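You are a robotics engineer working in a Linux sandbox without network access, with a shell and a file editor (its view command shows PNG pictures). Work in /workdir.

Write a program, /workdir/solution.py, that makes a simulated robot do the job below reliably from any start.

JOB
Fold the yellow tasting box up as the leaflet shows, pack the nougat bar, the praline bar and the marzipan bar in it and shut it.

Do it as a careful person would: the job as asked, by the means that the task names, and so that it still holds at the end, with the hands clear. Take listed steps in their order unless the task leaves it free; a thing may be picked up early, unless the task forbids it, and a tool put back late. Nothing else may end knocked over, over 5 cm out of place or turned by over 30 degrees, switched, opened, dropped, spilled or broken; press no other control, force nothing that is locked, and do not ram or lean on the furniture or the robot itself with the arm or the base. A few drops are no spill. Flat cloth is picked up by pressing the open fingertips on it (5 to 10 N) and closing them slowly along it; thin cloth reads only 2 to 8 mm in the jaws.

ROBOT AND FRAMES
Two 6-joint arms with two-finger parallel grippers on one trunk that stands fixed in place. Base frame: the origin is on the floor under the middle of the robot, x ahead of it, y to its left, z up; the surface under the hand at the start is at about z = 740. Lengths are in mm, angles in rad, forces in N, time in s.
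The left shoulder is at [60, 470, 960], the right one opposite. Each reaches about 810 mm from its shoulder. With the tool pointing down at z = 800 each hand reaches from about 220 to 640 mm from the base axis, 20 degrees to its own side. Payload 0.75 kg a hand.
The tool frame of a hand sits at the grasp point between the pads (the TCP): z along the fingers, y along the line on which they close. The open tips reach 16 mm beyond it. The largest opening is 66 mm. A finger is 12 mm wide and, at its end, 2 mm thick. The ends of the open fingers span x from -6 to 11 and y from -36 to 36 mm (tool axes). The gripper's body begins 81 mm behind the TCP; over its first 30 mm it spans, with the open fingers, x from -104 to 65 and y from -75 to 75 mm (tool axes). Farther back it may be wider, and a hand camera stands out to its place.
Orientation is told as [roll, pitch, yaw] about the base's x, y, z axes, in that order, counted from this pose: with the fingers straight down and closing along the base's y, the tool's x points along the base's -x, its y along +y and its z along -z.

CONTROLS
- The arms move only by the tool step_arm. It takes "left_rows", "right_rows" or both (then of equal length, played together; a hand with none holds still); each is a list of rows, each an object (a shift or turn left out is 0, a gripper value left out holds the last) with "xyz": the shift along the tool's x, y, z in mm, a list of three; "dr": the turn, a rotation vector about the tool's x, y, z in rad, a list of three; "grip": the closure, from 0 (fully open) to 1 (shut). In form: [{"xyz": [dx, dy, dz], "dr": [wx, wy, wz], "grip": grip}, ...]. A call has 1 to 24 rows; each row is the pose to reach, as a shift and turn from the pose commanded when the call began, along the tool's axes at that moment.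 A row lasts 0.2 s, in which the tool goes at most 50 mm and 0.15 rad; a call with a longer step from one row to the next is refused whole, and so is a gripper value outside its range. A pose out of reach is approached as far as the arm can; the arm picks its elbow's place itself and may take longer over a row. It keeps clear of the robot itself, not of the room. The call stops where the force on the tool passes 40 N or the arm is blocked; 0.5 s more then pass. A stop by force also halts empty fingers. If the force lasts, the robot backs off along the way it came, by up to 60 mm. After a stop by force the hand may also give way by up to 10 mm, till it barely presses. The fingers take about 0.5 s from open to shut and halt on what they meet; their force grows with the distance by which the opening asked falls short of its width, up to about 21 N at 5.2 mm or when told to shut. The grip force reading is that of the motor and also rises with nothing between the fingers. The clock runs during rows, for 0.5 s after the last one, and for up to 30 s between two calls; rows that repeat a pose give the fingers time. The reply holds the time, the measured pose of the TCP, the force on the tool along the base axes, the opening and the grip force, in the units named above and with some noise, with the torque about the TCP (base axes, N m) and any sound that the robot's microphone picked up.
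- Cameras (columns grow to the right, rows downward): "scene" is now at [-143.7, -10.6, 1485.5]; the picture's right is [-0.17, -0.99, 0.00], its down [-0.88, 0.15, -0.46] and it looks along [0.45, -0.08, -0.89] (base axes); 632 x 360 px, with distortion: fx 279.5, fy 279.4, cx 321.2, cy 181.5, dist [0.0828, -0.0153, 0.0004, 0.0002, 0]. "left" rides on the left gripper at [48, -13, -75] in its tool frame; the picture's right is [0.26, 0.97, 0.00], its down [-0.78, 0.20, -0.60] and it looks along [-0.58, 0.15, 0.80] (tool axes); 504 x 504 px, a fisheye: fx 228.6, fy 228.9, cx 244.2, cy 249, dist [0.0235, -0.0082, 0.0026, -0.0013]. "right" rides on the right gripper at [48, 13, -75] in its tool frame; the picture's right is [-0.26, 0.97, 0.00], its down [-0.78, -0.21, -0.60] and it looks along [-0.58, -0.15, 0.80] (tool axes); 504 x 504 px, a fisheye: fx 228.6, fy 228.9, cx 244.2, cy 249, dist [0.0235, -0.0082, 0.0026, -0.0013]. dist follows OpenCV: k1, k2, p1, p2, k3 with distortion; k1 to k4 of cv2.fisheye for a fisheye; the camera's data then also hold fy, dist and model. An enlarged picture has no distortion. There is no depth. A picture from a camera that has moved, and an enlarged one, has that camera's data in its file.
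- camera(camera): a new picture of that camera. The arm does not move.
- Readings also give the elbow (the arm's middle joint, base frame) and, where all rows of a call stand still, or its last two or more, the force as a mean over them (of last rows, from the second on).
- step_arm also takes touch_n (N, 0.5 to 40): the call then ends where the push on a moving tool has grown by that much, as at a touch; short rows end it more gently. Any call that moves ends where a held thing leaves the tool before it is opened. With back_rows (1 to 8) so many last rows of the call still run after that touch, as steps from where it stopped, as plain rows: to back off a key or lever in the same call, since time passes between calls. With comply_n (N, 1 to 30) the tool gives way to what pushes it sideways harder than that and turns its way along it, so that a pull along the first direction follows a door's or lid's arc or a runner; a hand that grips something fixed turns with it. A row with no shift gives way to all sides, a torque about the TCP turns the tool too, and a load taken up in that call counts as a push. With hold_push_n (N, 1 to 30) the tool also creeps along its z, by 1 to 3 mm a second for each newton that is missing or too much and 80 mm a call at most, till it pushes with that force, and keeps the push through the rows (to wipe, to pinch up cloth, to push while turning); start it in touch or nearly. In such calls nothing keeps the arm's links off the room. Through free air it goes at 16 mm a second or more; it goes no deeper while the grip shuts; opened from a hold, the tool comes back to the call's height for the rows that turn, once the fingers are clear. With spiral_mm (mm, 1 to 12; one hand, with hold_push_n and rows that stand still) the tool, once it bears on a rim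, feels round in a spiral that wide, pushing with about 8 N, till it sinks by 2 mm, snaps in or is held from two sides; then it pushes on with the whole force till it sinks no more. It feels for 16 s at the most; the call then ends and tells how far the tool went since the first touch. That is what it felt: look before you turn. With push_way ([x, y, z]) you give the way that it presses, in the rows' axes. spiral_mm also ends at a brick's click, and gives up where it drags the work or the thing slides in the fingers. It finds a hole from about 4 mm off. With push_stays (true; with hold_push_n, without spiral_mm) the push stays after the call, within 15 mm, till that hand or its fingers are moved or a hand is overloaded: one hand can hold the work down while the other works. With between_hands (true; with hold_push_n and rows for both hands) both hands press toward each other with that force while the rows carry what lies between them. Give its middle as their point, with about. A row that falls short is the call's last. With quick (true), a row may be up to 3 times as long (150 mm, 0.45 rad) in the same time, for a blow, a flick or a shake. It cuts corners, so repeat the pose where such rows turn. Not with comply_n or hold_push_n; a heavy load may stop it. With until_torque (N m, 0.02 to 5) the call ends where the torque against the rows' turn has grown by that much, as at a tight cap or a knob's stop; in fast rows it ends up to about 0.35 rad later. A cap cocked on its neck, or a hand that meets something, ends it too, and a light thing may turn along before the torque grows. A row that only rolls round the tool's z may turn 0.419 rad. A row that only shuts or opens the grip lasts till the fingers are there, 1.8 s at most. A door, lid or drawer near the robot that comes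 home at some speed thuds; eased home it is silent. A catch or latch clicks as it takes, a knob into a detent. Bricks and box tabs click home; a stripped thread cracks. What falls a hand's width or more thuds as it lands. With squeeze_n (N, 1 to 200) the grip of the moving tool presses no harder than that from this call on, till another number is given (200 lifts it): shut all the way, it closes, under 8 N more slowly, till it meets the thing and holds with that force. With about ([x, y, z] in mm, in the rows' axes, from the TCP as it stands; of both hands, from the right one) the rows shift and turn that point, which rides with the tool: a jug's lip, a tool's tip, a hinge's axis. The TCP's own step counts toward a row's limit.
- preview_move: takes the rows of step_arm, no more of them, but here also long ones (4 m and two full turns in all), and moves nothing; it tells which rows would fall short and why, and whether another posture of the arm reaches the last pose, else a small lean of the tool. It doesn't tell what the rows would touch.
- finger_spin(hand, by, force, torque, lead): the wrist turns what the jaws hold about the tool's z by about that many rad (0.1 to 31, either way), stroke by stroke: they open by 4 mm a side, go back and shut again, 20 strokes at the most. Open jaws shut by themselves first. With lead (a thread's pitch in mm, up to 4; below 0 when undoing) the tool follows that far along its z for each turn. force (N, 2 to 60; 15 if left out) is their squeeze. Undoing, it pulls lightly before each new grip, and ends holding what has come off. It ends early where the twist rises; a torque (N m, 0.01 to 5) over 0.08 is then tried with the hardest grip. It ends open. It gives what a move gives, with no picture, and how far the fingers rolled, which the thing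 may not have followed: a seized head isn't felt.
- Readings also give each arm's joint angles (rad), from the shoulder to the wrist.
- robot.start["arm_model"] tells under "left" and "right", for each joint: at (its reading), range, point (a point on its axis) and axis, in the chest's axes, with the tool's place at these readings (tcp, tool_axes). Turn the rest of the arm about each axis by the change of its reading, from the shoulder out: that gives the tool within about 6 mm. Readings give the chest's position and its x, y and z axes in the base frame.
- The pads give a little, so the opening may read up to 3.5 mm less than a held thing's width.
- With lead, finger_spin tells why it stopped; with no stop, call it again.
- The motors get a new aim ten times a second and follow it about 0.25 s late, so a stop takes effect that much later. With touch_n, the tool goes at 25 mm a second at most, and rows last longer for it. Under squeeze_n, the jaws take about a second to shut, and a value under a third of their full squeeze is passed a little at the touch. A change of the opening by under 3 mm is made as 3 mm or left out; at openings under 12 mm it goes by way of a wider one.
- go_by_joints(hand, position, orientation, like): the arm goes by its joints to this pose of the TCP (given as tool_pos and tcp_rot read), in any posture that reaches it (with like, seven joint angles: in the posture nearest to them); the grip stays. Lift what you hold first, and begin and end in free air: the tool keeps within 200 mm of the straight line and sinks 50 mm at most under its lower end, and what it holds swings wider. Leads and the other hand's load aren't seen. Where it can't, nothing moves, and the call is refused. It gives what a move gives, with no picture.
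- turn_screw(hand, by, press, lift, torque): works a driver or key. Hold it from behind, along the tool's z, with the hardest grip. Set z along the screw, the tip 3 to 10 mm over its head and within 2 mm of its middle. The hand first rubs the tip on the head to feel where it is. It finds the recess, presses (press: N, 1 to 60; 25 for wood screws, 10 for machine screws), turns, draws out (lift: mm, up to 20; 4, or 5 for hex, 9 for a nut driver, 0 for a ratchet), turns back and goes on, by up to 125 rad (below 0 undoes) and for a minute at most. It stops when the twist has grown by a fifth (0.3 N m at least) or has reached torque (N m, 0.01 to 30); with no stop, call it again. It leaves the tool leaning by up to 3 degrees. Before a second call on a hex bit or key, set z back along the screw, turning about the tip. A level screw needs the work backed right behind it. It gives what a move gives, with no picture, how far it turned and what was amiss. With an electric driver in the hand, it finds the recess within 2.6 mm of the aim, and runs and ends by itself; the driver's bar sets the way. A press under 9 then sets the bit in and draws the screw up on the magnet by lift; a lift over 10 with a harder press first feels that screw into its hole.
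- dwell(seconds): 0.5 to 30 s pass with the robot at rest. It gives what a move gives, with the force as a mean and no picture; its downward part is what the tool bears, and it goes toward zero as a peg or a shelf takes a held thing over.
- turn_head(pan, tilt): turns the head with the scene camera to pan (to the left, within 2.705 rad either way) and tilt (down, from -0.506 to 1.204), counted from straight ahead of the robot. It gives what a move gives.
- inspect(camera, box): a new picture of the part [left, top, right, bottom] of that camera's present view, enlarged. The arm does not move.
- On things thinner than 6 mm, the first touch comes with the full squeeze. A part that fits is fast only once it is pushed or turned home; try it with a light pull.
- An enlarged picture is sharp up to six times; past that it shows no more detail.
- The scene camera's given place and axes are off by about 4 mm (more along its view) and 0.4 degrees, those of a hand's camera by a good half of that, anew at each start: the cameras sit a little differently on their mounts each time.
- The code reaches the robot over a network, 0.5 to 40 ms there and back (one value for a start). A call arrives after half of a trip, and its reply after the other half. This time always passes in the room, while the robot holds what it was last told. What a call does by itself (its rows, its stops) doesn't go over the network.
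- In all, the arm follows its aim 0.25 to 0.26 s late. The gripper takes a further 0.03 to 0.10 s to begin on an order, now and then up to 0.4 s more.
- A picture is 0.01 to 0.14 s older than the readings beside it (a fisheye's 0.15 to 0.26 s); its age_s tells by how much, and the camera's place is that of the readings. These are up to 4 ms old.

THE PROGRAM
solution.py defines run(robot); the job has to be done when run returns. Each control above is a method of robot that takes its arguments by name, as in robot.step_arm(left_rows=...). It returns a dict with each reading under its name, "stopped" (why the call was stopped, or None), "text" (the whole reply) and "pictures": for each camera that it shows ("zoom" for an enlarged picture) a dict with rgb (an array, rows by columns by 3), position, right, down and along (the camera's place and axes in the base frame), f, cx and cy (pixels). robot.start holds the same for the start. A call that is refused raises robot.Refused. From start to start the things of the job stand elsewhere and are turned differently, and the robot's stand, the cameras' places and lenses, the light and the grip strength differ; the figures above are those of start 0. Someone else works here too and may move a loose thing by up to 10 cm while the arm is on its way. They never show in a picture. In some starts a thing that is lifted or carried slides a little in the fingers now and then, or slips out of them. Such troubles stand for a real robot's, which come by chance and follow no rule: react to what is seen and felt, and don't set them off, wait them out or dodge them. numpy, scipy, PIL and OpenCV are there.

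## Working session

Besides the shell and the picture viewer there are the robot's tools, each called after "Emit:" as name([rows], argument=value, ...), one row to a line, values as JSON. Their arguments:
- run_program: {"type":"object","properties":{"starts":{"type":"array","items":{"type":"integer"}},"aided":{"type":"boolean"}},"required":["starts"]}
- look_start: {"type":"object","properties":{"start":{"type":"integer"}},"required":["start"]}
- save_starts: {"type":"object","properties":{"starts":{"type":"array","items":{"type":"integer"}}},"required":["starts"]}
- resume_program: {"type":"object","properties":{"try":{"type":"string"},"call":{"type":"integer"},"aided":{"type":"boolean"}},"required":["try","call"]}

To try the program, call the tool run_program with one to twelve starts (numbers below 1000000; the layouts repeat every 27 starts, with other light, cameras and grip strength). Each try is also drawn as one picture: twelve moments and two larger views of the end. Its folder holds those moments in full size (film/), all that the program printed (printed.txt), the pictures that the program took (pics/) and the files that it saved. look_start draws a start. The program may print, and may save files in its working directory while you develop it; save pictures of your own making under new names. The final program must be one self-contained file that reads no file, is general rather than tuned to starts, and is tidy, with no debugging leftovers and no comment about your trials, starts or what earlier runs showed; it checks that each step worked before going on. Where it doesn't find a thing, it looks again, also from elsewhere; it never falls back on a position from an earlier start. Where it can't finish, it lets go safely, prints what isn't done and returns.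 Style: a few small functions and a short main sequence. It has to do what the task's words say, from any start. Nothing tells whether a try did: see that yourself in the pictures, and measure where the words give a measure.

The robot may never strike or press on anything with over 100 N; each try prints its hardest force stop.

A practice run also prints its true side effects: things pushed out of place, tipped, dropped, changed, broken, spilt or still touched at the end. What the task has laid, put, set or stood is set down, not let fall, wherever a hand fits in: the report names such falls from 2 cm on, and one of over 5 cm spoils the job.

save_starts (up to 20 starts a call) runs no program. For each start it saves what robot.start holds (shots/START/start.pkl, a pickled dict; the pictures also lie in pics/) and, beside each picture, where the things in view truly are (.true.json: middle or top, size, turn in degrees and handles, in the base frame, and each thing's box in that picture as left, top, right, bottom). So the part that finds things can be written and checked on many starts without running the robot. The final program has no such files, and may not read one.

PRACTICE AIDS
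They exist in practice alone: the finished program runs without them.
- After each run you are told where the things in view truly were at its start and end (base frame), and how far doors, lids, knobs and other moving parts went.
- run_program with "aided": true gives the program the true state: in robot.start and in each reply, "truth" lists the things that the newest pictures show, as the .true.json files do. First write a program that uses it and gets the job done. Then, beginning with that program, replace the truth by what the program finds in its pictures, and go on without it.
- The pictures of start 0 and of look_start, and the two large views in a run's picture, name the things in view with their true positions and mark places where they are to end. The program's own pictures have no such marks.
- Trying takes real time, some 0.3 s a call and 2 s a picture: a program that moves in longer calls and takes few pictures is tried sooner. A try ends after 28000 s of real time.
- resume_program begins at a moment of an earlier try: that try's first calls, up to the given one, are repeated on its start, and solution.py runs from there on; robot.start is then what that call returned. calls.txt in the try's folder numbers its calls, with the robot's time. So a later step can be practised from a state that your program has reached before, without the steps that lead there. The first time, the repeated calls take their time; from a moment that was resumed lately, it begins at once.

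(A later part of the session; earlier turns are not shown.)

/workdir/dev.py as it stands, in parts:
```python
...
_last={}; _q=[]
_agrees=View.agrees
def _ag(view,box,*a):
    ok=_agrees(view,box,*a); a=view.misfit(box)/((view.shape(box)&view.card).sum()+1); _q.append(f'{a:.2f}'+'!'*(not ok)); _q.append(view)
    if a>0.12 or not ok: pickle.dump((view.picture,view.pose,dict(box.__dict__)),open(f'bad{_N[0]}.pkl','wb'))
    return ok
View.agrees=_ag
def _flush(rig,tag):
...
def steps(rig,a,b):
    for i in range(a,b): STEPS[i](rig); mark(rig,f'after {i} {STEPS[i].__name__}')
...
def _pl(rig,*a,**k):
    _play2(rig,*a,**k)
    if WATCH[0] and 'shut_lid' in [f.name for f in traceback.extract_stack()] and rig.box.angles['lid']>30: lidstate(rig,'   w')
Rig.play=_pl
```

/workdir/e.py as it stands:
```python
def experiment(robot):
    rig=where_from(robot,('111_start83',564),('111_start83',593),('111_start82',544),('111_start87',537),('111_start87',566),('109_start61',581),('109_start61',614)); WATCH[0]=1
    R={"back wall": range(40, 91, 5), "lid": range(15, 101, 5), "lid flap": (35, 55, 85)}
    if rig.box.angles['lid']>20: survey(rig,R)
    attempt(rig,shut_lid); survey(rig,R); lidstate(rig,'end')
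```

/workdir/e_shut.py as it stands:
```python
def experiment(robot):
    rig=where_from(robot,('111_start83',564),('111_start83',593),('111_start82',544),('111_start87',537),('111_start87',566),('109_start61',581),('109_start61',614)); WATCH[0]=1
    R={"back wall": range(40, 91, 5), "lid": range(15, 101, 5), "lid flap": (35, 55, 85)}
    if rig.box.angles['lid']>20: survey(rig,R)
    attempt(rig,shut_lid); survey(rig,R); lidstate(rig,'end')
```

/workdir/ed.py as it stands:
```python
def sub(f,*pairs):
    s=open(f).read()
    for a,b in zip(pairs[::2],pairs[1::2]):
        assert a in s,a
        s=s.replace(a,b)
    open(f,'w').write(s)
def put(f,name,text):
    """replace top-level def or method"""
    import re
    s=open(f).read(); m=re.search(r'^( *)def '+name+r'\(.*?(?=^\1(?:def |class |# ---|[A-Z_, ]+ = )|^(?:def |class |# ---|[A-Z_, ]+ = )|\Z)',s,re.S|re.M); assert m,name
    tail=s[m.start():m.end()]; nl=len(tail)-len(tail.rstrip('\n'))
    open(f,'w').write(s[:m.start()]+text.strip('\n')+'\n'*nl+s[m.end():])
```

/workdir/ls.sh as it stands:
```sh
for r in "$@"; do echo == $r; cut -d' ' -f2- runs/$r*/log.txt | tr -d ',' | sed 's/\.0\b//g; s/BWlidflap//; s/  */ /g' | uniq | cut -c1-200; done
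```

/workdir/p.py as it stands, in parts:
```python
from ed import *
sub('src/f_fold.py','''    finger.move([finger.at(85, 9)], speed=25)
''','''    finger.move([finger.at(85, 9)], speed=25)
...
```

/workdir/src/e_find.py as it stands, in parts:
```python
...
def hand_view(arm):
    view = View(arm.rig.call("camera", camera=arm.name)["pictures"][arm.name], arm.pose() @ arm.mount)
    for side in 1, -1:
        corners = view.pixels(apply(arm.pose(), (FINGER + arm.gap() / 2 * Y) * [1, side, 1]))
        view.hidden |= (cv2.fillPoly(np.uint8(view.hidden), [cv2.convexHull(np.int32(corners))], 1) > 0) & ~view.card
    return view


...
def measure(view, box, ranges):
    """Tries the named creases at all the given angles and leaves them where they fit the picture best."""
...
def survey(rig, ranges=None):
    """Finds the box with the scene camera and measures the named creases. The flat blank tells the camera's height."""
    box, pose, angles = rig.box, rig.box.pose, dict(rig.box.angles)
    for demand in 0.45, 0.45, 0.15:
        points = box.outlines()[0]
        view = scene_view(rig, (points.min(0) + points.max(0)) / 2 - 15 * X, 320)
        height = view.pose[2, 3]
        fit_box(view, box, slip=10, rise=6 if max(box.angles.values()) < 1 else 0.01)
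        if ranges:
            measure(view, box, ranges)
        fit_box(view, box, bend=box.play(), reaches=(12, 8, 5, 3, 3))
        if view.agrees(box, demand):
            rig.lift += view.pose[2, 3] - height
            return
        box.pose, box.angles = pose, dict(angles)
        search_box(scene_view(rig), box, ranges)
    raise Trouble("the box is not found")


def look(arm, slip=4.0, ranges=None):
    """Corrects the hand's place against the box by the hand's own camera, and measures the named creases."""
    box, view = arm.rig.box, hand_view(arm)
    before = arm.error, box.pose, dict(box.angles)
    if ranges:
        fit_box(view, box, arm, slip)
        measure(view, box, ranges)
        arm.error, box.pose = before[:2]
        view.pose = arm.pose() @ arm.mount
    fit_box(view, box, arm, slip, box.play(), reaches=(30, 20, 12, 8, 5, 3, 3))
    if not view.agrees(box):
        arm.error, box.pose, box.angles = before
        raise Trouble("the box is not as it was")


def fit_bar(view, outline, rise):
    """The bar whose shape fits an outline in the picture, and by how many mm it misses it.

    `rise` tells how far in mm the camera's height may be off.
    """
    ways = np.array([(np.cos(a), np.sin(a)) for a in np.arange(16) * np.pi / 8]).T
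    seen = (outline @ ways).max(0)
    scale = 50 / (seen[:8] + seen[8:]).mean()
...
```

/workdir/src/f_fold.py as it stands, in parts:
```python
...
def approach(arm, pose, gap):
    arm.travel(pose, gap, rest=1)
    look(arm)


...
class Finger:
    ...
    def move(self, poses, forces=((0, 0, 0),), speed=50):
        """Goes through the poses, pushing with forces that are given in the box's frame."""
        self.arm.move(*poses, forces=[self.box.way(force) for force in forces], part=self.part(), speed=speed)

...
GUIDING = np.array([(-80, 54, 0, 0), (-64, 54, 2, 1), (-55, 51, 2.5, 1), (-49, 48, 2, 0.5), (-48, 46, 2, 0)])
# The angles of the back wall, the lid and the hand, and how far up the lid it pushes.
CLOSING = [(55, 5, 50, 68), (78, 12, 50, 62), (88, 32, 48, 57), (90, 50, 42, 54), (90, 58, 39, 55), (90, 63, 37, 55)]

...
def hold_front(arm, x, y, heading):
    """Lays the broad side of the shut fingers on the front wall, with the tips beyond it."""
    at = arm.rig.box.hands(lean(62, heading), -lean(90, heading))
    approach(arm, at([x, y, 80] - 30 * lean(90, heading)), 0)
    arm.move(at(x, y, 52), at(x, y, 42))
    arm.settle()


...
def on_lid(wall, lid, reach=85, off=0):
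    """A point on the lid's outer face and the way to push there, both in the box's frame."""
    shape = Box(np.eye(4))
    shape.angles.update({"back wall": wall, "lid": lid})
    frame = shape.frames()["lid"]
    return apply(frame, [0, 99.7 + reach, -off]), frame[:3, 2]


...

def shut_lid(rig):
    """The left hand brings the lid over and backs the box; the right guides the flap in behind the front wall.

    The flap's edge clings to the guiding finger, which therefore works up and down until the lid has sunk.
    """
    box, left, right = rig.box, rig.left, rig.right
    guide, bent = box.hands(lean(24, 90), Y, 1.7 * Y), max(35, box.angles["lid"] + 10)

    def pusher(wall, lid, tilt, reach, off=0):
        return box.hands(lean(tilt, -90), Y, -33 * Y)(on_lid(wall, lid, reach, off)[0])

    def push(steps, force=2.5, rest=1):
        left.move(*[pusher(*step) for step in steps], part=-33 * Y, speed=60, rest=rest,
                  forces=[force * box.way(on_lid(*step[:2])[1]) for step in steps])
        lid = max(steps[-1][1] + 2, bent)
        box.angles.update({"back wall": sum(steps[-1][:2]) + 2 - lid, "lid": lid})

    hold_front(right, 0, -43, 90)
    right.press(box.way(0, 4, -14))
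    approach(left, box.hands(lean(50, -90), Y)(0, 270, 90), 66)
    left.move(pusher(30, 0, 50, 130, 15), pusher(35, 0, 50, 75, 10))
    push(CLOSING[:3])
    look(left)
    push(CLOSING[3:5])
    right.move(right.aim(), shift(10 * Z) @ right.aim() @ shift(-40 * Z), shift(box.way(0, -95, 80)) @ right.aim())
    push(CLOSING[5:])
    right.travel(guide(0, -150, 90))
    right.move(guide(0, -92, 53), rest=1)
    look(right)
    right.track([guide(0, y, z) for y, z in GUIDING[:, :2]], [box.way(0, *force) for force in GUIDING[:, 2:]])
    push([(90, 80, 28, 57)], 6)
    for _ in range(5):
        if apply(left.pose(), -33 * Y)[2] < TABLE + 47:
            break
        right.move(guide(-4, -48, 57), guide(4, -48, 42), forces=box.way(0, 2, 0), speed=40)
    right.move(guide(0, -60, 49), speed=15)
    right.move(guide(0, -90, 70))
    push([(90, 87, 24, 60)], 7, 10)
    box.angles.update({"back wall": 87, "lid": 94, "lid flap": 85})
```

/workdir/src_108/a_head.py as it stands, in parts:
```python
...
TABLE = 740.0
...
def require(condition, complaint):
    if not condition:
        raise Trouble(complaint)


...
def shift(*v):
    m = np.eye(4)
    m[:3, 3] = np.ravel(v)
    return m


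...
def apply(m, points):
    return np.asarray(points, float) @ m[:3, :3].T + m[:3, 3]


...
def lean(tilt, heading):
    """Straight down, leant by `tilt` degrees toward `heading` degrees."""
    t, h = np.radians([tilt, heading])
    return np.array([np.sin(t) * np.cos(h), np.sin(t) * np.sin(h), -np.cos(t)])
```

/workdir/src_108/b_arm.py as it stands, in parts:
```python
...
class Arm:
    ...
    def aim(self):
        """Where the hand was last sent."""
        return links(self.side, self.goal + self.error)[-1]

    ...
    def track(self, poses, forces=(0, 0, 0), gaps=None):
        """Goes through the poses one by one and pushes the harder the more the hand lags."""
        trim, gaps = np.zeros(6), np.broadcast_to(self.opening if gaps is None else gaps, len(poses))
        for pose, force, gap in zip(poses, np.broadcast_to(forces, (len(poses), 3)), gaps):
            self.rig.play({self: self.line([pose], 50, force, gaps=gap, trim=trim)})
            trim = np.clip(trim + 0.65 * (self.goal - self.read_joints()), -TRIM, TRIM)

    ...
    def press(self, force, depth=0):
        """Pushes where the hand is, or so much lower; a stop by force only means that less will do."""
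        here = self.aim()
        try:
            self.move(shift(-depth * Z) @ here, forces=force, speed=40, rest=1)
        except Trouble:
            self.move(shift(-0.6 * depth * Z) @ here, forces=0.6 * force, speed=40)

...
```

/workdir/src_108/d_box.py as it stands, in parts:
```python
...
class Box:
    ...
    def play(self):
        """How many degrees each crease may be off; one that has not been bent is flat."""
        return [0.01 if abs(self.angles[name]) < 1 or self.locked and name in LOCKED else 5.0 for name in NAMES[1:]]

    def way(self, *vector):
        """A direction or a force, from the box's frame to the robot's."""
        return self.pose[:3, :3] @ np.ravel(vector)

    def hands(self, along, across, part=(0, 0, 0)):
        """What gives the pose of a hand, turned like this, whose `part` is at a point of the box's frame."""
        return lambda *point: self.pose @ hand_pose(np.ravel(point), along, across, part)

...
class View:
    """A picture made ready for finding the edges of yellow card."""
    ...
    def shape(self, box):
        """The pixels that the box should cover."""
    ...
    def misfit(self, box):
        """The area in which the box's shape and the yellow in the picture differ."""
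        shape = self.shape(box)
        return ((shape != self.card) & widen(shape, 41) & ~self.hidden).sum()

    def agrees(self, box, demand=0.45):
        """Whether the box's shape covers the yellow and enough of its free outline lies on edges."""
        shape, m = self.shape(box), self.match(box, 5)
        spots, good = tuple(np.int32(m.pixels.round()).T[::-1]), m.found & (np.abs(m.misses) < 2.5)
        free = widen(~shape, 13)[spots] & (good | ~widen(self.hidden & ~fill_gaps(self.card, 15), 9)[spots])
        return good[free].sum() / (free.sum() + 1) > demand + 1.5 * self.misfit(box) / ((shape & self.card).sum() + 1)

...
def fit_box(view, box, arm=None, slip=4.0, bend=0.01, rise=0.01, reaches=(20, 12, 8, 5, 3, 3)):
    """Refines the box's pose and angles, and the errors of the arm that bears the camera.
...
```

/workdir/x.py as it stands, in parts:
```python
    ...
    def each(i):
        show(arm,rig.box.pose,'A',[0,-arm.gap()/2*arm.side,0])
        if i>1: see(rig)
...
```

```bash
cd /workdir; grep -n "agrees" src/*.py mock.py dev.py | cut -c1-140; python3 - <<'E'
from ed import *
put('src/e_find.py','look','''
def look(arm, slip=4.0, ranges=None):
    """Corrects the hand's place against the box by the hand's own camera, and measures the named creases.

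    A fit may catch on a neighbouring edge, so a poor one is begun again from a little aside.
    """
    box, view = arm.rig.box, hand_view(arm)
    error, pose, angles = arm.error, box.pose, box.angles
    fits = [(0.45, error, pose, dict(angles))]
    if ranges:
        fit_box(view, box, arm, slip)
        measure(view, box, ranges)
    for nudge in 0 * X, -7 * Y, -7 * X, 7 * Y, 7 * X:
        arm.error, box.pose, box.angles = error, shift(nudge) @ pose, dict(angles)
        view.pose = arm.pose() @ arm.mount
        fit_box(view, box, arm, slip, box.play(), reaches=(30, 20, 12, 8, 5, 3, 3))
        fits.append((view.agreement(box) - 0.06 * nudge.any(), arm.error, box.pose, box.angles))
        if fits[-1][0] > 0.82:
            break
    agreement, arm.error, box.pose, box.angles = max(fits, key=lambda fit: fit[0])
    require(agreement > 0.45, "the box is not as it was")
''')
sub('src/e_find.py','if view.agrees(box, demand):','if view.agreement(box) > demand:')
sub('src/d_box.py','''    def agrees(self, box, demand=0.45):
        """Whether the box's shape covers the yellow and enough of its free outline lies on edges."""''','''    def agreement(self, box):
        """The share of the box's free outline that lies on edges, less the area in which its shape is wrong."""''',
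'return good[free].sum() / (free.sum() + 1) > demand + 1.5 *','return good[free].sum() / (free.sum() + 1) - 1.5 *')
sub('dev.py','_agrees=View.agrees','_agrees=View.agreement','View.agrees=_ag','View.agreement=_ag',
'''ok=_agrees(view,box,*a); a=view.misfit(box)/((view.shape(box)&view.card).sum()+1); _q.append(f'{a:.2f}'+'!'*(not ok)); _q.append(view)
    if a>0.12 or not ok:''','''ok=_agrees(view,box,*a); _q.append(f'{100*ok:.0f}%'+'!'*int(ok<0.6)); _q.append(view)
    if ok<0.6:''')
sub('src/f_fold.py','''# The angles of the back wall, the lid and the hand, and how far up the lid it pushes.
CLOSING = [(55, 5, 50, 68), (78, 12, 50, 62), (88, 32, 48, 57), (90, 50, 42, 54), (90, 58, 39, 55), (90, 63, 37, 55)]''',
'''# The angles of the back wall, the lid and the open hand that pushes them, with a finger on each.
CLOSING = [(55, 5, 52), (78, 12, 66), (88, 32, 62), (90, 50, 48), (90, 56, 44), (90, 61, 41)]''',
'''    def pusher(wall, lid, tilt, reach, off=0):''','''    def pusher(wall, lid, tilt, reach=52, off=0):''',
'pusher(35, 0, 50, 75, 10)','pusher(38, 0, 48, 70, 6)','(90, 80, 28, 57)','(90, 80, 30)','(90, 87, 24, 60)','(90, 88, 24)')
sub('dev.py',"and rig.box.angles['lid']>30:","and rig.left.aim()[2,3]<820:")
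E
cp e_full.py e.py; ./mk.sh; python3 mock.py | tail -2; cp e_shut.py e.py; ./mk.sh
```

```text
src/d_box.py:152:    def agrees(self, box, demand=0.45):
src/e_find.py:76:        if view.agrees(box, demand):
src/e_find.py:94:    if not view.agrees(box):
dev.py:89:_agrees=View.agrees
dev.py:91:    ok=_agrees(view,box,*a); a=view.misfit(box)/((view.shape(box)&view.card).sum()+1); _q.append(f'{a:.2f}'+'!'*(not ok)); _q.appe
dev.py:94:View.agrees=_ag
#525 MARK after 8 shut t 767.900000000001 real 36
```

Emit:
resume_program(try="111_start82", call=544, aided=true)

```text
start 82: the program ran to its end; ended at 925 s after 36 calls; force stops 0; side effects: none; picture: runs/117_start82/film.png
truly, at the start (base frame, mm): yellow tasting box middle [389.0, 81.0, 741.0], turned 157.0 degrees; nougat bar middle [358.0, -293.0, 750.0], turned 175.0 degrees; yellow tasting box inside top [389.0, 79.0, 743.0], turned 157.0 degrees; praline bar middle [468.0, -255.0, 750.0], turned -18.0 degrees; marzipan bar middle [407.0, 328.0, 750.0], turned 24.0 degrees; yellow tasting box left lid wing middle [411.0, -100.0, 741.0], turned to 0.0 degrees (shut 90.0, open 0.0); yellow tasting box lid flap middle [302.0, -128.0, 741.0], turned to 0.0 degrees (shut 90.0, open 0.0); yellow tasting box lid middle [329.0, -63.0, 741.0], turned to -0.0 degrees (shut 90.0, open 0.0); yellow tasting box left back ear middle [450.0, -31.0, 741.0], turned to 0.0 degrees (shut 90.0, open 0.0); yellow tasting box back wall middle [358.0, 7.0, 741.0], turned to -0.0 degrees (shut 90.0, open 0.0); yellow tasting box right lid wing middle [245.0, -30.0, 741.0], turned to 0.0 degrees (shut 90.0, open 0.0); yellow tasting box left side middle [482.0, 42.0, 741.0], turned to 0.0 degrees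 (shut 90.0, open 0.0); yellow tasting box right front ear middle [328.0, 194.0, 741.0], turned to 0.0 degrees (shut 90.0, open 0.0); yellow tasting box right side middle [297.0, 119.0, 741.0], turned to 0.0 degrees (shut 90.0, open 0.0); yellow tasting box right back ear middle [266.0, 46.0, 741.0], turned to 0.0 degrees (shut 90.0, open 0.0); yellow tasting box front wall middle [420.0, 155.0, 741.0], turned to -0.0 degrees (shut 90.0, open 0.0)
truly, at the end (base frame, mm): yellow tasting box middle [387.0, -82.0, 741.0], turned 1.0 degrees; nougat bar middle [397.0, -78.0, 753.0], turned -180.0 degrees; yellow tasting box inside top [387.0, -80.0, 743.0], turned 1.0 degrees; praline bar middle [433.0, -77.0, 753.0], turned 0.0 degrees; marzipan bar middle [344.0, -82.0, 753.0], turned -180.0 degrees; yellow tasting box wall top middle [388.0, -141.0, 779.0], turned to 84.5 degrees (shut 90.0, open 0.0); yellow tasting box front wall middle [388.0, -144.0, 760.0], turned to 89.2 degrees (shut 90.0, open 0.0); yellow tasting box inner wall middle [388.0, -137.0, 761.0], turned to 94.3 degrees (shut 90.0, open 0.0); yellow tasting box left side middle [305.0, -83.0, 760.0], turned to 88.5 degrees (shut 90.0, open 0.0); yellow tasting box lid flap middle [385.0, -1.0, 891.0], turned to 60.5 degrees (shut 90.0, open 0.0); yellow tasting box lid middle [385.0, 7.0, 827.0], turned to 35.6 degrees (shut 90.0, open 0.0); yellow tasting box left lid wing middle [310.0, -7.0, 830.0], turned to 97.2 degrees (shut 90.0, open 0.0); yellow tasting box right side middle [469.0, -80.0, 760.0], turned to 88.5 degrees (shut 90.0, open 0.0); yellow tasting box left back ear middle [325.0, -23.0, 760.0], turned to 85.5 degrees (shut 90.0, open 0.0)
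truly, parts that move: yellow tasting box left lid wing turns from 90 (shut) to 0 (open) degrees: 0 at the start, 0 to 97.3 on the way, 97.2 at the end; yellow tasting box lid flap turns from 90 (shut) to 0 (open) degrees: 0 at the start, 0 to 62.3 on the way, 60.5 at the end; yellow tasting box lid turns from 90 (shut) to 0 (open) degrees: -0 at the start, -0 to 63.5 on the way, 35.6 at the end; yellow tasting box left back ear turns from 90 (shut) to 0 (open) degrees: 0 at the start, 0 to 101.4 on the way, 85.5 at the end; yellow tasting box back wall turns from 90 (shut) to 0 (open) degrees: -0 at the start, -0 to 91.4 on the way, 65.4 at the end; yellow tasting box right lid wing turns from 90 (shut) to 0 (open) degrees: 0 at the start, 0 to 87.7 on the way, 87.7 at the end; yellow tasting box left side turns from 90 (shut) to 0 (open) degrees: 0 at the start, 0 to 88.5 on the way, 88.5 at the end; yellow tasting box right front ear turns from 90 (shut) to 0 (open) degrees: 0 at the start, 0 to 89.5 on the way, 89.4 at the end
```

Emit:
resume_program(try="111_start87", call=566, aided=true)

```text
start 87: the program ran to its end; ended at 961 s after 27 calls; force stops 1, the hardest at 40 N; side effects: none; picture: runs/118_start87/film.png
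truly, at the start (base frame, mm): yellow tasting box middle [438.0, -33.0, 741.0], turned 10.0 degrees; nougat bar middle [528.0, -225.0, 750.0], turned 128.0 degrees; yellow tasting box inside top [438.0, -31.0, 743.0], turned 10.0 degrees; praline bar middle [471.0, -372.0, 750.0], turned -108.0 degrees; marzipan bar middle [472.0, 383.0, 750.0], turned 103.0 degrees; yellow tasting box left lid wing middle [322.0, 107.0, 741.0], turned to 0.0 degrees (shut 90.0, open 0.0); yellow tasting box left back ear middle [326.0, 29.0, 741.0], turned to 0.0 degrees (shut 90.0, open 0.0); yellow tasting box left front ear middle [353.0, -129.0, 741.0], turned to 0.0 degrees (shut 90.0, open 0.0); yellow tasting box lid middle [412.0, 120.0, 741.0], turned to -0.0 degrees (shut 90.0, open 0.0); yellow tasting box back wall middle [424.0, 46.0, 741.0], turned to -0.0 degrees (shut 90.0, open 0.0); yellow tasting box inner wall middle [459.0, -155.0, 741.0], turned to 0.0 degrees (shut 90.0, open 0.0); yellow tasting box wall top middle [455.0, -133.0, 741.0], turned to -0.0 degrees (shut 90.0, open 0.0); yellow tasting box front wall middle [452.0, -112.0, 741.0], turned to -0.0 degrees (shut 90.0, open 0.0); yellow tasting box lid flap middle [400.0, 190.0, 741.0], turned to 0.0 degrees (shut 90.0, open 0.0); yellow tasting box left side middle [339.0, -50.0, 741.0], turned to 0.0 degrees (shut 90.0, open 0.0); yellow tasting box right lid wing middle [500.0, 138.0, 741.0], turned to 0.0 degrees (shut 90.0, open 0.0)
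truly, at the end (base frame, mm): yellow tasting box middle [389.0, -64.0, 741.0], turned -1.0 degrees; nougat bar middle [392.0, -56.0, 753.0], turned -178.0 degrees; yellow tasting box inside top [389.0, -62.0, 743.0], turned -1.0 degrees; praline bar middle [434.0, -62.0, 753.0], turned -1.0 degrees; marzipan bar middle [344.0, -62.0, 753.0], turned 179.0 degrees; yellow tasting box wall top middle [388.0, -123.0, 779.0], turned to 89.7 degrees (shut 90.0, open 0.0); yellow tasting box front wall middle [388.0, -126.0, 760.0], turned to 89.1 degrees (shut 90.0, open 0.0); yellow tasting box inner wall middle [388.0, -119.0, 760.0], turned to 89.2 degrees (shut 90.0, open 0.0); yellow tasting box left side middle [308.0, -63.0, 760.0], turned to 89.0 degrees (shut 90.0, open 0.0); yellow tasting box lid flap middle [390.0, -10.0, 888.0], turned to 55.1 degrees (shut 90.0, open 0.0); yellow tasting box lid middle [391.0, 11.0, 827.0], turned to 47.1 degrees (shut 90.0, open 0.0); yellow tasting box left lid wing middle [314.0, -1.0, 827.0], turned to 93.0 degrees (shut 90.0, open 0.0); yellow tasting box right side middle [471.0, -65.0, 760.0], turned to 89.0 degrees (shut 90.0, open 0.0)
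truly, parts that move: yellow tasting box left lid wing turns from 90 (shut) to 0 (open) degrees: 0 at the start, 0 to 93 on the way, 93 at the end; yellow tasting box left back ear turns from 90 (shut) to 0 (open) degrees: 0 at the start, 0 to 90 on the way, 85.7 at the end; yellow tasting box left front ear turns from 90 (shut) to 0 (open) degrees: 0 at the start, 0 to 0 on the way, 0 at the end; yellow tasting box lid turns from 90 (shut) to 0 (open) degrees: -0 at the start, -0 to 62.3 on the way, 47.1 at the end; yellow tasting box back wall turns from 90 (shut) to 0 (open) degrees: -0 at the start, -0 to 90.6 on the way, 52 at the end; yellow tasting box inner wall turns from 90 (shut) to 0 (open) degrees: 0 at the start, 0 to 95.2 on the way, 89.2 at the end; yellow tasting box wall top turns from 90 (shut) to 0 (open) degrees: -0 at the start, -0 to 91.3 on the way, 89.7 at the end; yellow tasting box front wall turns from 90 (shut) to 0 (open) degrees: -0 at the start, -0 to 89.9 on the way, 89.1 at the end
```

```bash
cd /workdir; ./ls.sh 117 118 | cut -c1-110
```

```text
== 117
shut_lid
 look r [-2-3-9] 86% 384-50-1 d(3-2-0) WT=72/88 FW=90 IW=106/91 RFE=90 LS=88 RS=88 LBE=85 RBE=84 BW=36 LLW=97
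 look l [-19-12] 80% 84% 80% 84% 77% 382-500 d(4-5-0) WT=77/88 IW=102/91 flap=62 RLW=88
 w [48 1 62] E [149 144] box [382 -50] 0 up [150 62] low [195 13] [5 5] guide [-39 35] [2 19]
 w [91 41 62] E [-43 118] box [382 -52] 0 up [43 79] low [75 22] [23 9] guide [-40 34] [-3 20]
 look l [-8-50] 91% 382-52-1 d(4-01) WT=81/88 IW=98/91 BW=91 lid=41 LBE=90/84 RBE=91/84
 w [91 62 62] E [-65 74] box [382 -52] 0 up [22 63] low [70 18] [24 15] guide [-44 33] [-4 19]
 w [91 59 60] E [-63 81] box [385 -59] 0 up [17 66] low [64 20] [10 6] guide [-139 121] [3 -7]
 w [91 62 60] E [-65 75] box [385 -62] 0 up [14 63] low [64 20] [10 5] guide [-139 121] [3 -7]
 w [91 62 60] E [-65 75] box [385 -62] 0 up [14 63] low [64 20] [11 5] guide [-149 92] [2 -6]
 w [91 62 60] E [-65 75] box [385 -62] 0 up [14 62] low [64 20] [10 6] guide [-90 52] [-6 3]
 look r [000] 4%! -16%! -9%! -11%! 5%! 385-621 d(110-1) WT=84 lid=62 IW=94 RBE=91/84 LBE=91/84 LFE=89
PRINT shut_lid: the box is not as it was [('shut_lid' 1273) ('look' 1684) ('look' 756)]
 survey -22%! 68% 387-821 d(4-10) lid=36 LBE=86
end [None 36 60] E [-36 128] box [387 -82] 0 up [449 242] low [515 241] [-2 1] guide [-314 245] [4 -0]
== 118
 survey 69% 390-61-1 d(-271) WT=84 FW=89 IW=95 LS=88 flap=46/34 lid=47 LLW=93
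shut_lid
 look r [4010] 90% 390-61-1 d(-1110) RS=88 flap=46/39 RLW=95 RBE=85 LBE=85
 look l [524] 76% 95% 388-620 d(14-1) WT=90 IW=91 BW=51
 w [51 47 None] E [39 139] box [388 -62] 0 up [151 61] low [195 12] [5 5] guide [-36 35] [-1 22]
 w [83 53 46] E [-44 119] box [388 -62] 0 up [37 78] low [69 20] [13 6] guide [-36 35] [-1 22]
 look l [-3-99] 43%! 53%! 42%! 43%! 45%! 388-620 d(1-1-2) BW=83/67 lid=53/63 LBE=89 RBE=89 flap=46/29
PRINT shut_lid: a move fell short: stopped in row 5 (left hand): the force on the tool passed its limit at 40 
 survey 77% 389-64-1 d(-180) flap=55 lid=47
end [None 47 55] E [-36 124] box [389 -64] 0 up [424 244] low [490 244] [-1 1] guide [-344 244] [0 -0]
```

```bash
cd /workdir; python3 - <<'E'
from ed import *
put('src/f_fold.py','shut_lid','''
def shut_lid(rig):
    """The left hand brings the lid over and backs the box; the right guides the flap in behind the front wall.

    The flap's edge clings to the guiding finger, which therefore works up and down until the lid has sunk.
    """
    box, left, right = rig.box, rig.left, rig.right
    guide, behind = box.hands(lean(24, 90), Y, 1.7 * Y), box.hands(lean(46, -90), Y)

    def push(steps, force=2.5, rest=1):
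        points, ways = zip(*[on_lid(wall, lid, 52) for wall, lid, _ in steps])
        left.move(*[box.hands(lean(step[2], -90), Y, -33 * Y)(point) for step, point in zip(steps, points)],
                  forces=[force * box.way(way) for way in ways], part=-33 * Y, speed=60, rest=rest)
        box.angles.update(zip(("back wall", "lid"), steps[-1]))

    hold_front(right, 0, -43, 90)
    right.press(box.way(0, 4, -14))
    approach(left, behind(-115, 100, 95), 66)
    left.move(behind(-115, 260, 100), behind(0, 265, 85), behind(0, 236, 48), behind(0, 175, 40))
    push(CLOSING[:5])
    right.move(right.aim(), shift(10 * Z) @ right.aim() @ shift(-40 * Z), shift(box.way(0, -95, 80)) @ right.aim())
    push(CLOSING[5:])
    approach(right, guide(0, -135, 85), 0)
    right.move(guide(0, -92, 54), rest=1)
    look(right)
    right.track([guide(0, y, z) for y, z in GUIDING[:, :2]], [box.way(0, *force) for force in GUIDING[:, 2:]])
    push([(90, 80, 30)], 6)
    for _ in range(5):
        if apply(left.pose(), -33 * Y)[2] < TABLE + 47:
            break
        right.move(guide(-4, -48, 57), guide(4, -48, 42), forces=box.way(0, 2, 0), speed=40)
    right.move(guide(0, -60, 49), speed=15)
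    right.move(guide(0, -90, 70))
    push([(88, 90, 24)], 7, 10)
    box.angles["lid flap"] = 85
''')
E
cp e_full.py e.py; ./mk.sh; python3 mock.py | tail -2; cp e_shut.py e.py; ./mk.sh
```

```text
#639 EXC [('experiment', 77), ('steps', 1703), ('shut', 1556), ('persist', 1470)] Trouble('shut_lid has failed four times')
#480 MARK after 7 fill t 688.9000000000011 real 31
```

Emit:
resume_program(try="111_start82", call=544, aided=true)

```text
start 82: the program ran to its end; ended at 934 s after 55 calls; force stops 0; side effects: none; picture: runs/119_start82/film.png
truly, at the start (base frame, mm): yellow tasting box middle [389.0, 81.0, 741.0], turned 157.0 degrees; nougat bar middle [358.0, -293.0, 750.0], turned 175.0 degrees; yellow tasting box inside top [389.0, 79.0, 743.0], turned 157.0 degrees; praline bar middle [468.0, -255.0, 750.0], turned -18.0 degrees; marzipan bar middle [407.0, 328.0, 750.0], turned 24.0 degrees; yellow tasting box left lid wing middle [411.0, -100.0, 741.0], turned to 0.0 degrees (shut 90.0, open 0.0); yellow tasting box lid flap middle [302.0, -128.0, 741.0], turned to 0.0 degrees (shut 90.0, open 0.0); yellow tasting box lid middle [329.0, -63.0, 741.0], turned to -0.0 degrees (shut 90.0, open 0.0); yellow tasting box left back ear middle [450.0, -31.0, 741.0], turned to 0.0 degrees (shut 90.0, open 0.0); yellow tasting box back wall middle [358.0, 7.0, 741.0], turned to -0.0 degrees (shut 90.0, open 0.0); yellow tasting box right lid wing middle [245.0, -30.0, 741.0], turned to 0.0 degrees (shut 90.0, open 0.0); yellow tasting box left side middle [482.0, 42.0, 741.0], turned to 0.0 degrees (shut 90.0, open 0.0); yellow tasting box right front ear middle [328.0, 194.0, 741.0], turned to 0.0 degrees (shut 90.0, open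 0.0); yellow tasting box right side middle [297.0, 119.0, 741.0], turned to 0.0 degrees (shut 90.0, open 0.0); yellow tasting box right back ear middle [266.0, 46.0, 741.0], turned to 0.0 degrees (shut 90.0, open 0.0); yellow tasting box front wall middle [420.0, 155.0, 741.0], turned to -0.0 degrees (shut 90.0, open 0.0)
truly, at the end (base frame, mm): yellow tasting box middle [386.0, -67.0, 741.0], turned 2.0 degrees; nougat bar middle [396.0, -63.0, 753.0], turned -178.0 degrees; yellow tasting box inside top [386.0, -65.0, 743.0], turned 2.0 degrees; praline bar middle [433.0, -62.0, 753.0], turned 2.0 degrees; marzipan bar middle [343.0, -68.0, 753.0], turned -178.0 degrees; yellow tasting box wall top middle [388.0, -125.0, 779.0], turned to 81.6 degrees (shut 90.0, open 0.0); yellow tasting box front wall middle [388.0, -129.0, 760.0], turned to 89.2 degrees (shut 90.0, open 0.0); yellow tasting box inner wall middle [388.0, -121.0, 761.0], turned to 97.1 degrees (shut 90.0, open 0.0); yellow tasting box lid flap middle [388.0, -117.0, 762.0], turned to 84.1 degrees (shut 90.0, open 0.0); yellow tasting box left side middle [304.0, -70.0, 760.0], turned to 89.2 degrees (shut 90.0, open 0.0); yellow tasting box left lid wing middle [310.0, -64.0, 764.0], turned to 95.1 degrees (shut 90.0, open 0.0); yellow tasting box lid middle [385.0, -59.0, 777.0], turned to 94.9 degrees (shut 90.0, open 0.0); yellow tasting box right side middle [467.0, -64.0, 760.0], turned to 89.2 degrees (shut 90.0, open 0.0); yellow tasting box right lid wing middle [463.0, -58.0, 764.0], turned to 87.7 degrees (shut 90.0, open 0.0); yellow tasting box left back ear middle [323.0, -11.0, 760.0], turned to 89.7 degrees (shut 90.0, open 0.0)
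truly, parts that move: yellow tasting box left lid wing turns from 90 (shut) to 0 (open) degrees: 0 at the start, 0 to 97.3 on the way, 95.1 at the end; yellow tasting box lid flap turns from 90 (shut) to 0 (open) degrees: 0 at the start, 0 to 115.5 on the way, 84.1 at the end; yellow tasting box lid turns from 90 (shut) to 0 (open) degrees: -0 at the start, -0 to 94.9 on the way, 94.9 at the end; yellow tasting box left back ear turns from 90 (shut) to 0 (open) degrees: 0 at the start, 0 to 92.1 on the way, 89.7 at the end; yellow tasting box back wall turns from 90 (shut) to 0 (open) degrees: -0 at the start, -0 to 90.8 on the way, 86.1 at the end; yellow tasting box right lid wing turns from 90 (shut) to 0 (open) degrees: 0 at the start, 0 to 87.7 on the way, 87.7 at the end; yellow tasting box left side turns from 90 (shut) to 0 (open) degrees: 0 at the start, 0 to 89.2 on the way, 89.2 at the end; yellow tasting box right front ear turns from 90 (shut) to 0 (open) degrees: 0 at the start, 0 to 89.5 on the way, 89.4 at the end
```

Emit:
resume_program(try="111_start87", call=566, aided=true)

```text
start 87: the program ran to its end; ended at 978 s after 46 calls; force stops 0; side effects: none; picture: runs/120_start87/film.png
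truly, at the start (base frame, mm): yellow tasting box middle [438.0, -33.0, 741.0], turned 10.0 degrees; nougat bar middle [528.0, -225.0, 750.0], turned 128.0 degrees; yellow tasting box inside top [438.0, -31.0, 743.0], turned 10.0 degrees; praline bar middle [471.0, -372.0, 750.0], turned -108.0 degrees; marzipan bar middle [472.0, 383.0, 750.0], turned 103.0 degrees; yellow tasting box left lid wing middle [322.0, 107.0, 741.0], turned to 0.0 degrees (shut 90.0, open 0.0); yellow tasting box left back ear middle [326.0, 29.0, 741.0], turned to 0.0 degrees (shut 90.0, open 0.0); yellow tasting box left front ear middle [353.0, -129.0, 741.0], turned to 0.0 degrees (shut 90.0, open 0.0); yellow tasting box lid middle [412.0, 120.0, 741.0], turned to -0.0 degrees (shut 90.0, open 0.0); yellow tasting box back wall middle [424.0, 46.0, 741.0], turned to -0.0 degrees (shut 90.0, open 0.0); yellow tasting box inner wall middle [459.0, -155.0, 741.0], turned to 0.0 degrees (shut 90.0, open 0.0); yellow tasting box wall top middle [455.0, -133.0, 741.0], turned to -0.0 degrees (shut 90.0, open 0.0); yellow tasting box front wall middle [452.0, -112.0, 741.0], turned to -0.0 degrees (shut 90.0, open 0.0); yellow tasting box lid flap middle [400.0, 190.0, 741.0], turned to 0.0 degrees (shut 90.0, open 0.0); yellow tasting box left side middle [339.0, -50.0, 741.0], turned to 0.0 degrees (shut 90.0, open 0.0); yellow tasting box right lid wing middle [500.0, 138.0, 741.0], turned to 0.0 degrees (shut 90.0, open 0.0)
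truly, at the end (base frame, mm): yellow tasting box middle [392.0, -62.0, 741.0], turned 3.0 degrees; yellow tasting box inside top [392.0, -60.0, 743.0], turned 3.0 degrees; marzipan bar middle [347.0, -63.0, 753.0], turned -177.0 degrees; yellow tasting box wall top middle [395.0, -121.0, 779.0], turned to 89.1 degrees (shut 90.0, open 0.0); yellow tasting box front wall middle [395.0, -124.0, 760.0], turned to 89.2 degrees (shut 90.0, open 0.0); yellow tasting box inner wall middle [395.0, -117.0, 760.0], turned to 89.8 degrees (shut 90.0, open 0.0); yellow tasting box lid flap middle [395.0, -112.0, 760.0], turned to 82.9 degrees (shut 90.0, open 0.0); yellow tasting box left side middle [311.0, -66.0, 760.0], turned to 89.8 degrees (shut 90.0, open 0.0); yellow tasting box left lid wing middle [316.0, -60.0, 763.0], turned to 92.5 degrees (shut 90.0, open 0.0); yellow tasting box lid middle [392.0, -55.0, 776.0], turned to 96.2 degrees (shut 90.0, open 0.0)
truly, parts that move: yellow tasting box left lid wing turns from 90 (shut) to 0 (open) degrees: 0 at the start, 0 to 93 on the way, 92.5 at the end; yellow tasting box left back ear turns from 90 (shut) to 0 (open) degrees: 0 at the start, 0 to 91.1 on the way, 89.2 at the end; yellow tasting box left front ear turns from 90 (shut) to 0 (open) degrees: 0 at the start, 0 to 89.4 on the way, 89.4 at the end; yellow tasting box lid turns from 90 (shut) to 0 (open) degrees: -0 at the start, -0 to 96.2 on the way, 96.2 at the end; yellow tasting box back wall turns from 90 (shut) to 0 (open) degrees: -0 at the start, -0 to 88.9 on the way, 86.2 at the end; yellow tasting box inner wall turns from 90 (shut) to 0 (open) degrees: 0 at the start, 0 to 95.2 on the way, 89.8 at the end; yellow tasting box wall top turns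 from 90 (shut) to 0 (open) degrees: -0 at the start, -0 to 91.4 on the way, 89.1 at the end; yellow tasting box front wall turns from 90 (shut) to 0 (open) degrees: -0 at the start, -0 to 89.4 on the way, 89.2 at the end
```

```bash
cd /workdir; ./ls.sh 119 120 | cut -c1-100
```

```text
== 119
shut_lid
 look r [-2-3-8] 88% 384-50-1 d(3-2-0) WT=72/88 FW=90 IW=106/91 RFE=90 LS=88 RS=88 LBE=85 RBE=84 BW=
 look l [-38-15] 68% 69% 68% 68% 69% 383-500 d(1-21) WT=79/88 IW=99/91 flap=62
 w [48 1 62] E [151 143] box [382 -50] 0 up [152 63] low [198 16] [7 4] guide [-42 35] [-1 20]
 w [91 63 62] E [-65 73] box [382 -51] 0 up [23 63] low [72 18] [22 11] guide [-43 34] [-3 20]
 w [91 60 62] E [-63 80] box [383 -58] 0 up [19 66] low [67 20] [9 4] guide [-138 121] [3 -7]
 w [91 61 62] E [-64 77] box [383 -61] 0 up [15 63] low [65 21] [10 4] guide [-139 121] [4 -7]
 w [91 61 62] E [-64 77] box [383 -61] 0 up [15 63] low [65 21] [10 4] guide [-134 86] [1 -5]
 look r [235] 80% 87% 82% 79% 79% 383-611 d(0-1-0) BW=91 lid=61 RBE=90 LBE=90 RLW=88 WT=82/88
 w [91 61 62] E [-64 77] box [383 -61] 0 up [24 63] low [74 21] [9 5] guide [-91 54] [-6 4]
 look r [102] 94% 383-611 d(201) WT=82/88 IW=97/91 LFE=89
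 w [91 61 62] E [-64 77] box [383 -61] 0 up [23 63] low [74 21] [10 4] guide [-80 53] [-6 2]
 w [91 61 70] E [-61 74] box [383 -61] 0 up [23 63] low [74 21] [12 8] guide [-61 53] [-10 2]
 w [91 60 89] E [-53 70] box [384 -62] 0 up [23 64] low [74 22] [12 9] guide [-54 49] [-13 2]
 w [91 60 100] E [-48 67] box [384 -62] 0 up [23 64] low [74 22] [12 9] guide [-49 46] [-12 -0]
 w [91 60 105] E [-45 66] box [384 -63] 0 up [23 65] low [73 22] [10 9] guide [-47 46] [-10 2]
 w [91 63 116] E [-41 58] box [391 -73] 0 up [14 59] low [72 26] [25 21] guide [-54 42] [-14 -2]
 w [82 80 107] E [-42 43] box [391 -73] 0 up [16 52] low [74 20] [18 16] guide [-55 33] [-23 2]
 w [83 82 104] E [-44 37] box [393 -70] 0 up [17 49] low [75 17] [17 13] guide [-54 33] [-23 7]
 w [84 83 103] E [-45 35] box [393 -69] 0 up [18 48] low [75 17] [16 12] guide [-53 34] [-22 5]
 w [84 84 103] E [-45 34] box [393 -68] 0 up [17 48] low [75 16] [12 11] guide [-53 35] [-18 3]
 w [84 86 102] E [-45 29] box [394 -64] 0 up [17 46] low [75 15] [11 10] guide [-50 36] [-15 3]
 w [85 89 88] E [-52 21] box [386 -66] 0 up [13 42] low [71 11] [4 5] guide [-60 49] [7 -7]
 w [85 89 88] E [-52 21] box [386 -66] 0 up [13 42] low [71 11] [5 6] guide [-88 70] [7 -7]
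 w [86 95 84] E [-52 7] box [385 -66] 0 up [14 35] low [75 10] [9 6] guide [-89 70] [7 -7]
 survey 90% 386-672 d(4-0-0) WT=82/88 IW=97/91 flap=84/55 lid=95
end [None 95 84] E [-52 7] box [386 -67] 0 up [435 245] low [501 245] [-3 2] guide [-328 241] [5 -0]
== 120
 survey 63% 390-61-1 d(-271) WT=84 FW=89 IW=95 LS=88 flap=46/34 lid=47 LLW=93/100
shut_lid
 look r [5011] 90% 390-61-1 d(-1110) RS=88 flap=46/39 RLW=95 LLW=93/100 RBE=85 LBE=85
 look l [324] 74% 72% 72% 73% 72% 387-620 d(29-0) WT=90 IW=91 BW=51
 w [51 47 None] E [39 139] box [387 -62] 0 up [153 62] low [199 15] [6 5] guide [-41 36] [-0 22]
 w [87 68 52] E [-65 76] box [387 -62] 0 up [17 66] low [65 20] [14 12] guide [-41 35] [-1 23]
 w [85 70 45] E [-65 78] box [390 -64] 0 up [16 66] low [64 21] [7 5] guide [-136 122] [4 -7]
 w [84 76 45] E [-68 66] box [390 -64] 0 up [15 61] low [65 19] [9 6] guide [-136 122] [4 -6]
 w [84 76 45] E [-68 65] box [390 -64] 0 up [15 61] low [65 19] [10 6] guide [-134 87] [2 -5]
 look r [124] 55%! 55%! 94% 390-641 d(-3130) BW=84/91 lid=76/70 LBE=89 flap=45/39
 w [84 76 45] E [-68 65] box [390 -64] 0 up [13 61] low [63 18] [8 5] guide [-92 53] [-6 3]
 look r [1-32] 61% 95% 390-641 d(-191) flap=45/37 LFE=89
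 w [84 76 45] E [-68 65] box [390 -64] 0 up [17 61] low [67 18] [9 6] guide [-81 53] [-6 3]
 w [86 74 61] E [-64 61] box [390 -64] 0 up [17 62] low [67 19] [12 11] guide [-65 51] [-13 -1]
 w [89 67 100] E [-49 55] box [390 -64] 0 up [16 64] low [66 21] [8 8] guide [-51 50] [-12 1]
 w [88 69 108] E [-44 54] box [391 -64] 0 up [16 64] low [66 21] [8 8] guide [-46 49] [-10 2]
 w [86 71 107] E [-43 52] box [392 -64] 0 up [16 63] low [66 21] [7 5] guide [-46 48] [-8 3]
 w [86 95 84] E [-52 8] box [392 -62] 0 up [15 43] low [73 12] [10 7] guide [-48 44] [-4 1]
 w [86 95 84] E [-52 7] box [392 -62] 0 up [15 43] low [73 11] [10 8] guide [-60 49] [7 -7]
 w [86 96 83] E [-52 6] box [392 -62] 0 up [15 42] low [73 11] [9 7] guide [-89 71] [6 -6]
 w [88 96 84] E [-52 3] box [392 -62] 0 up [14 41] low [75 16] [10 14] guide [-89 71] [8 -6]
 survey 83% 392-623 d(-28-0) flap=83/55 lid=96
end [None 96 83] E [-52 2] box [392 -62] 0 up [422 243] low [488 243] [-3 2] guide [-340 246] [3 -0]
```

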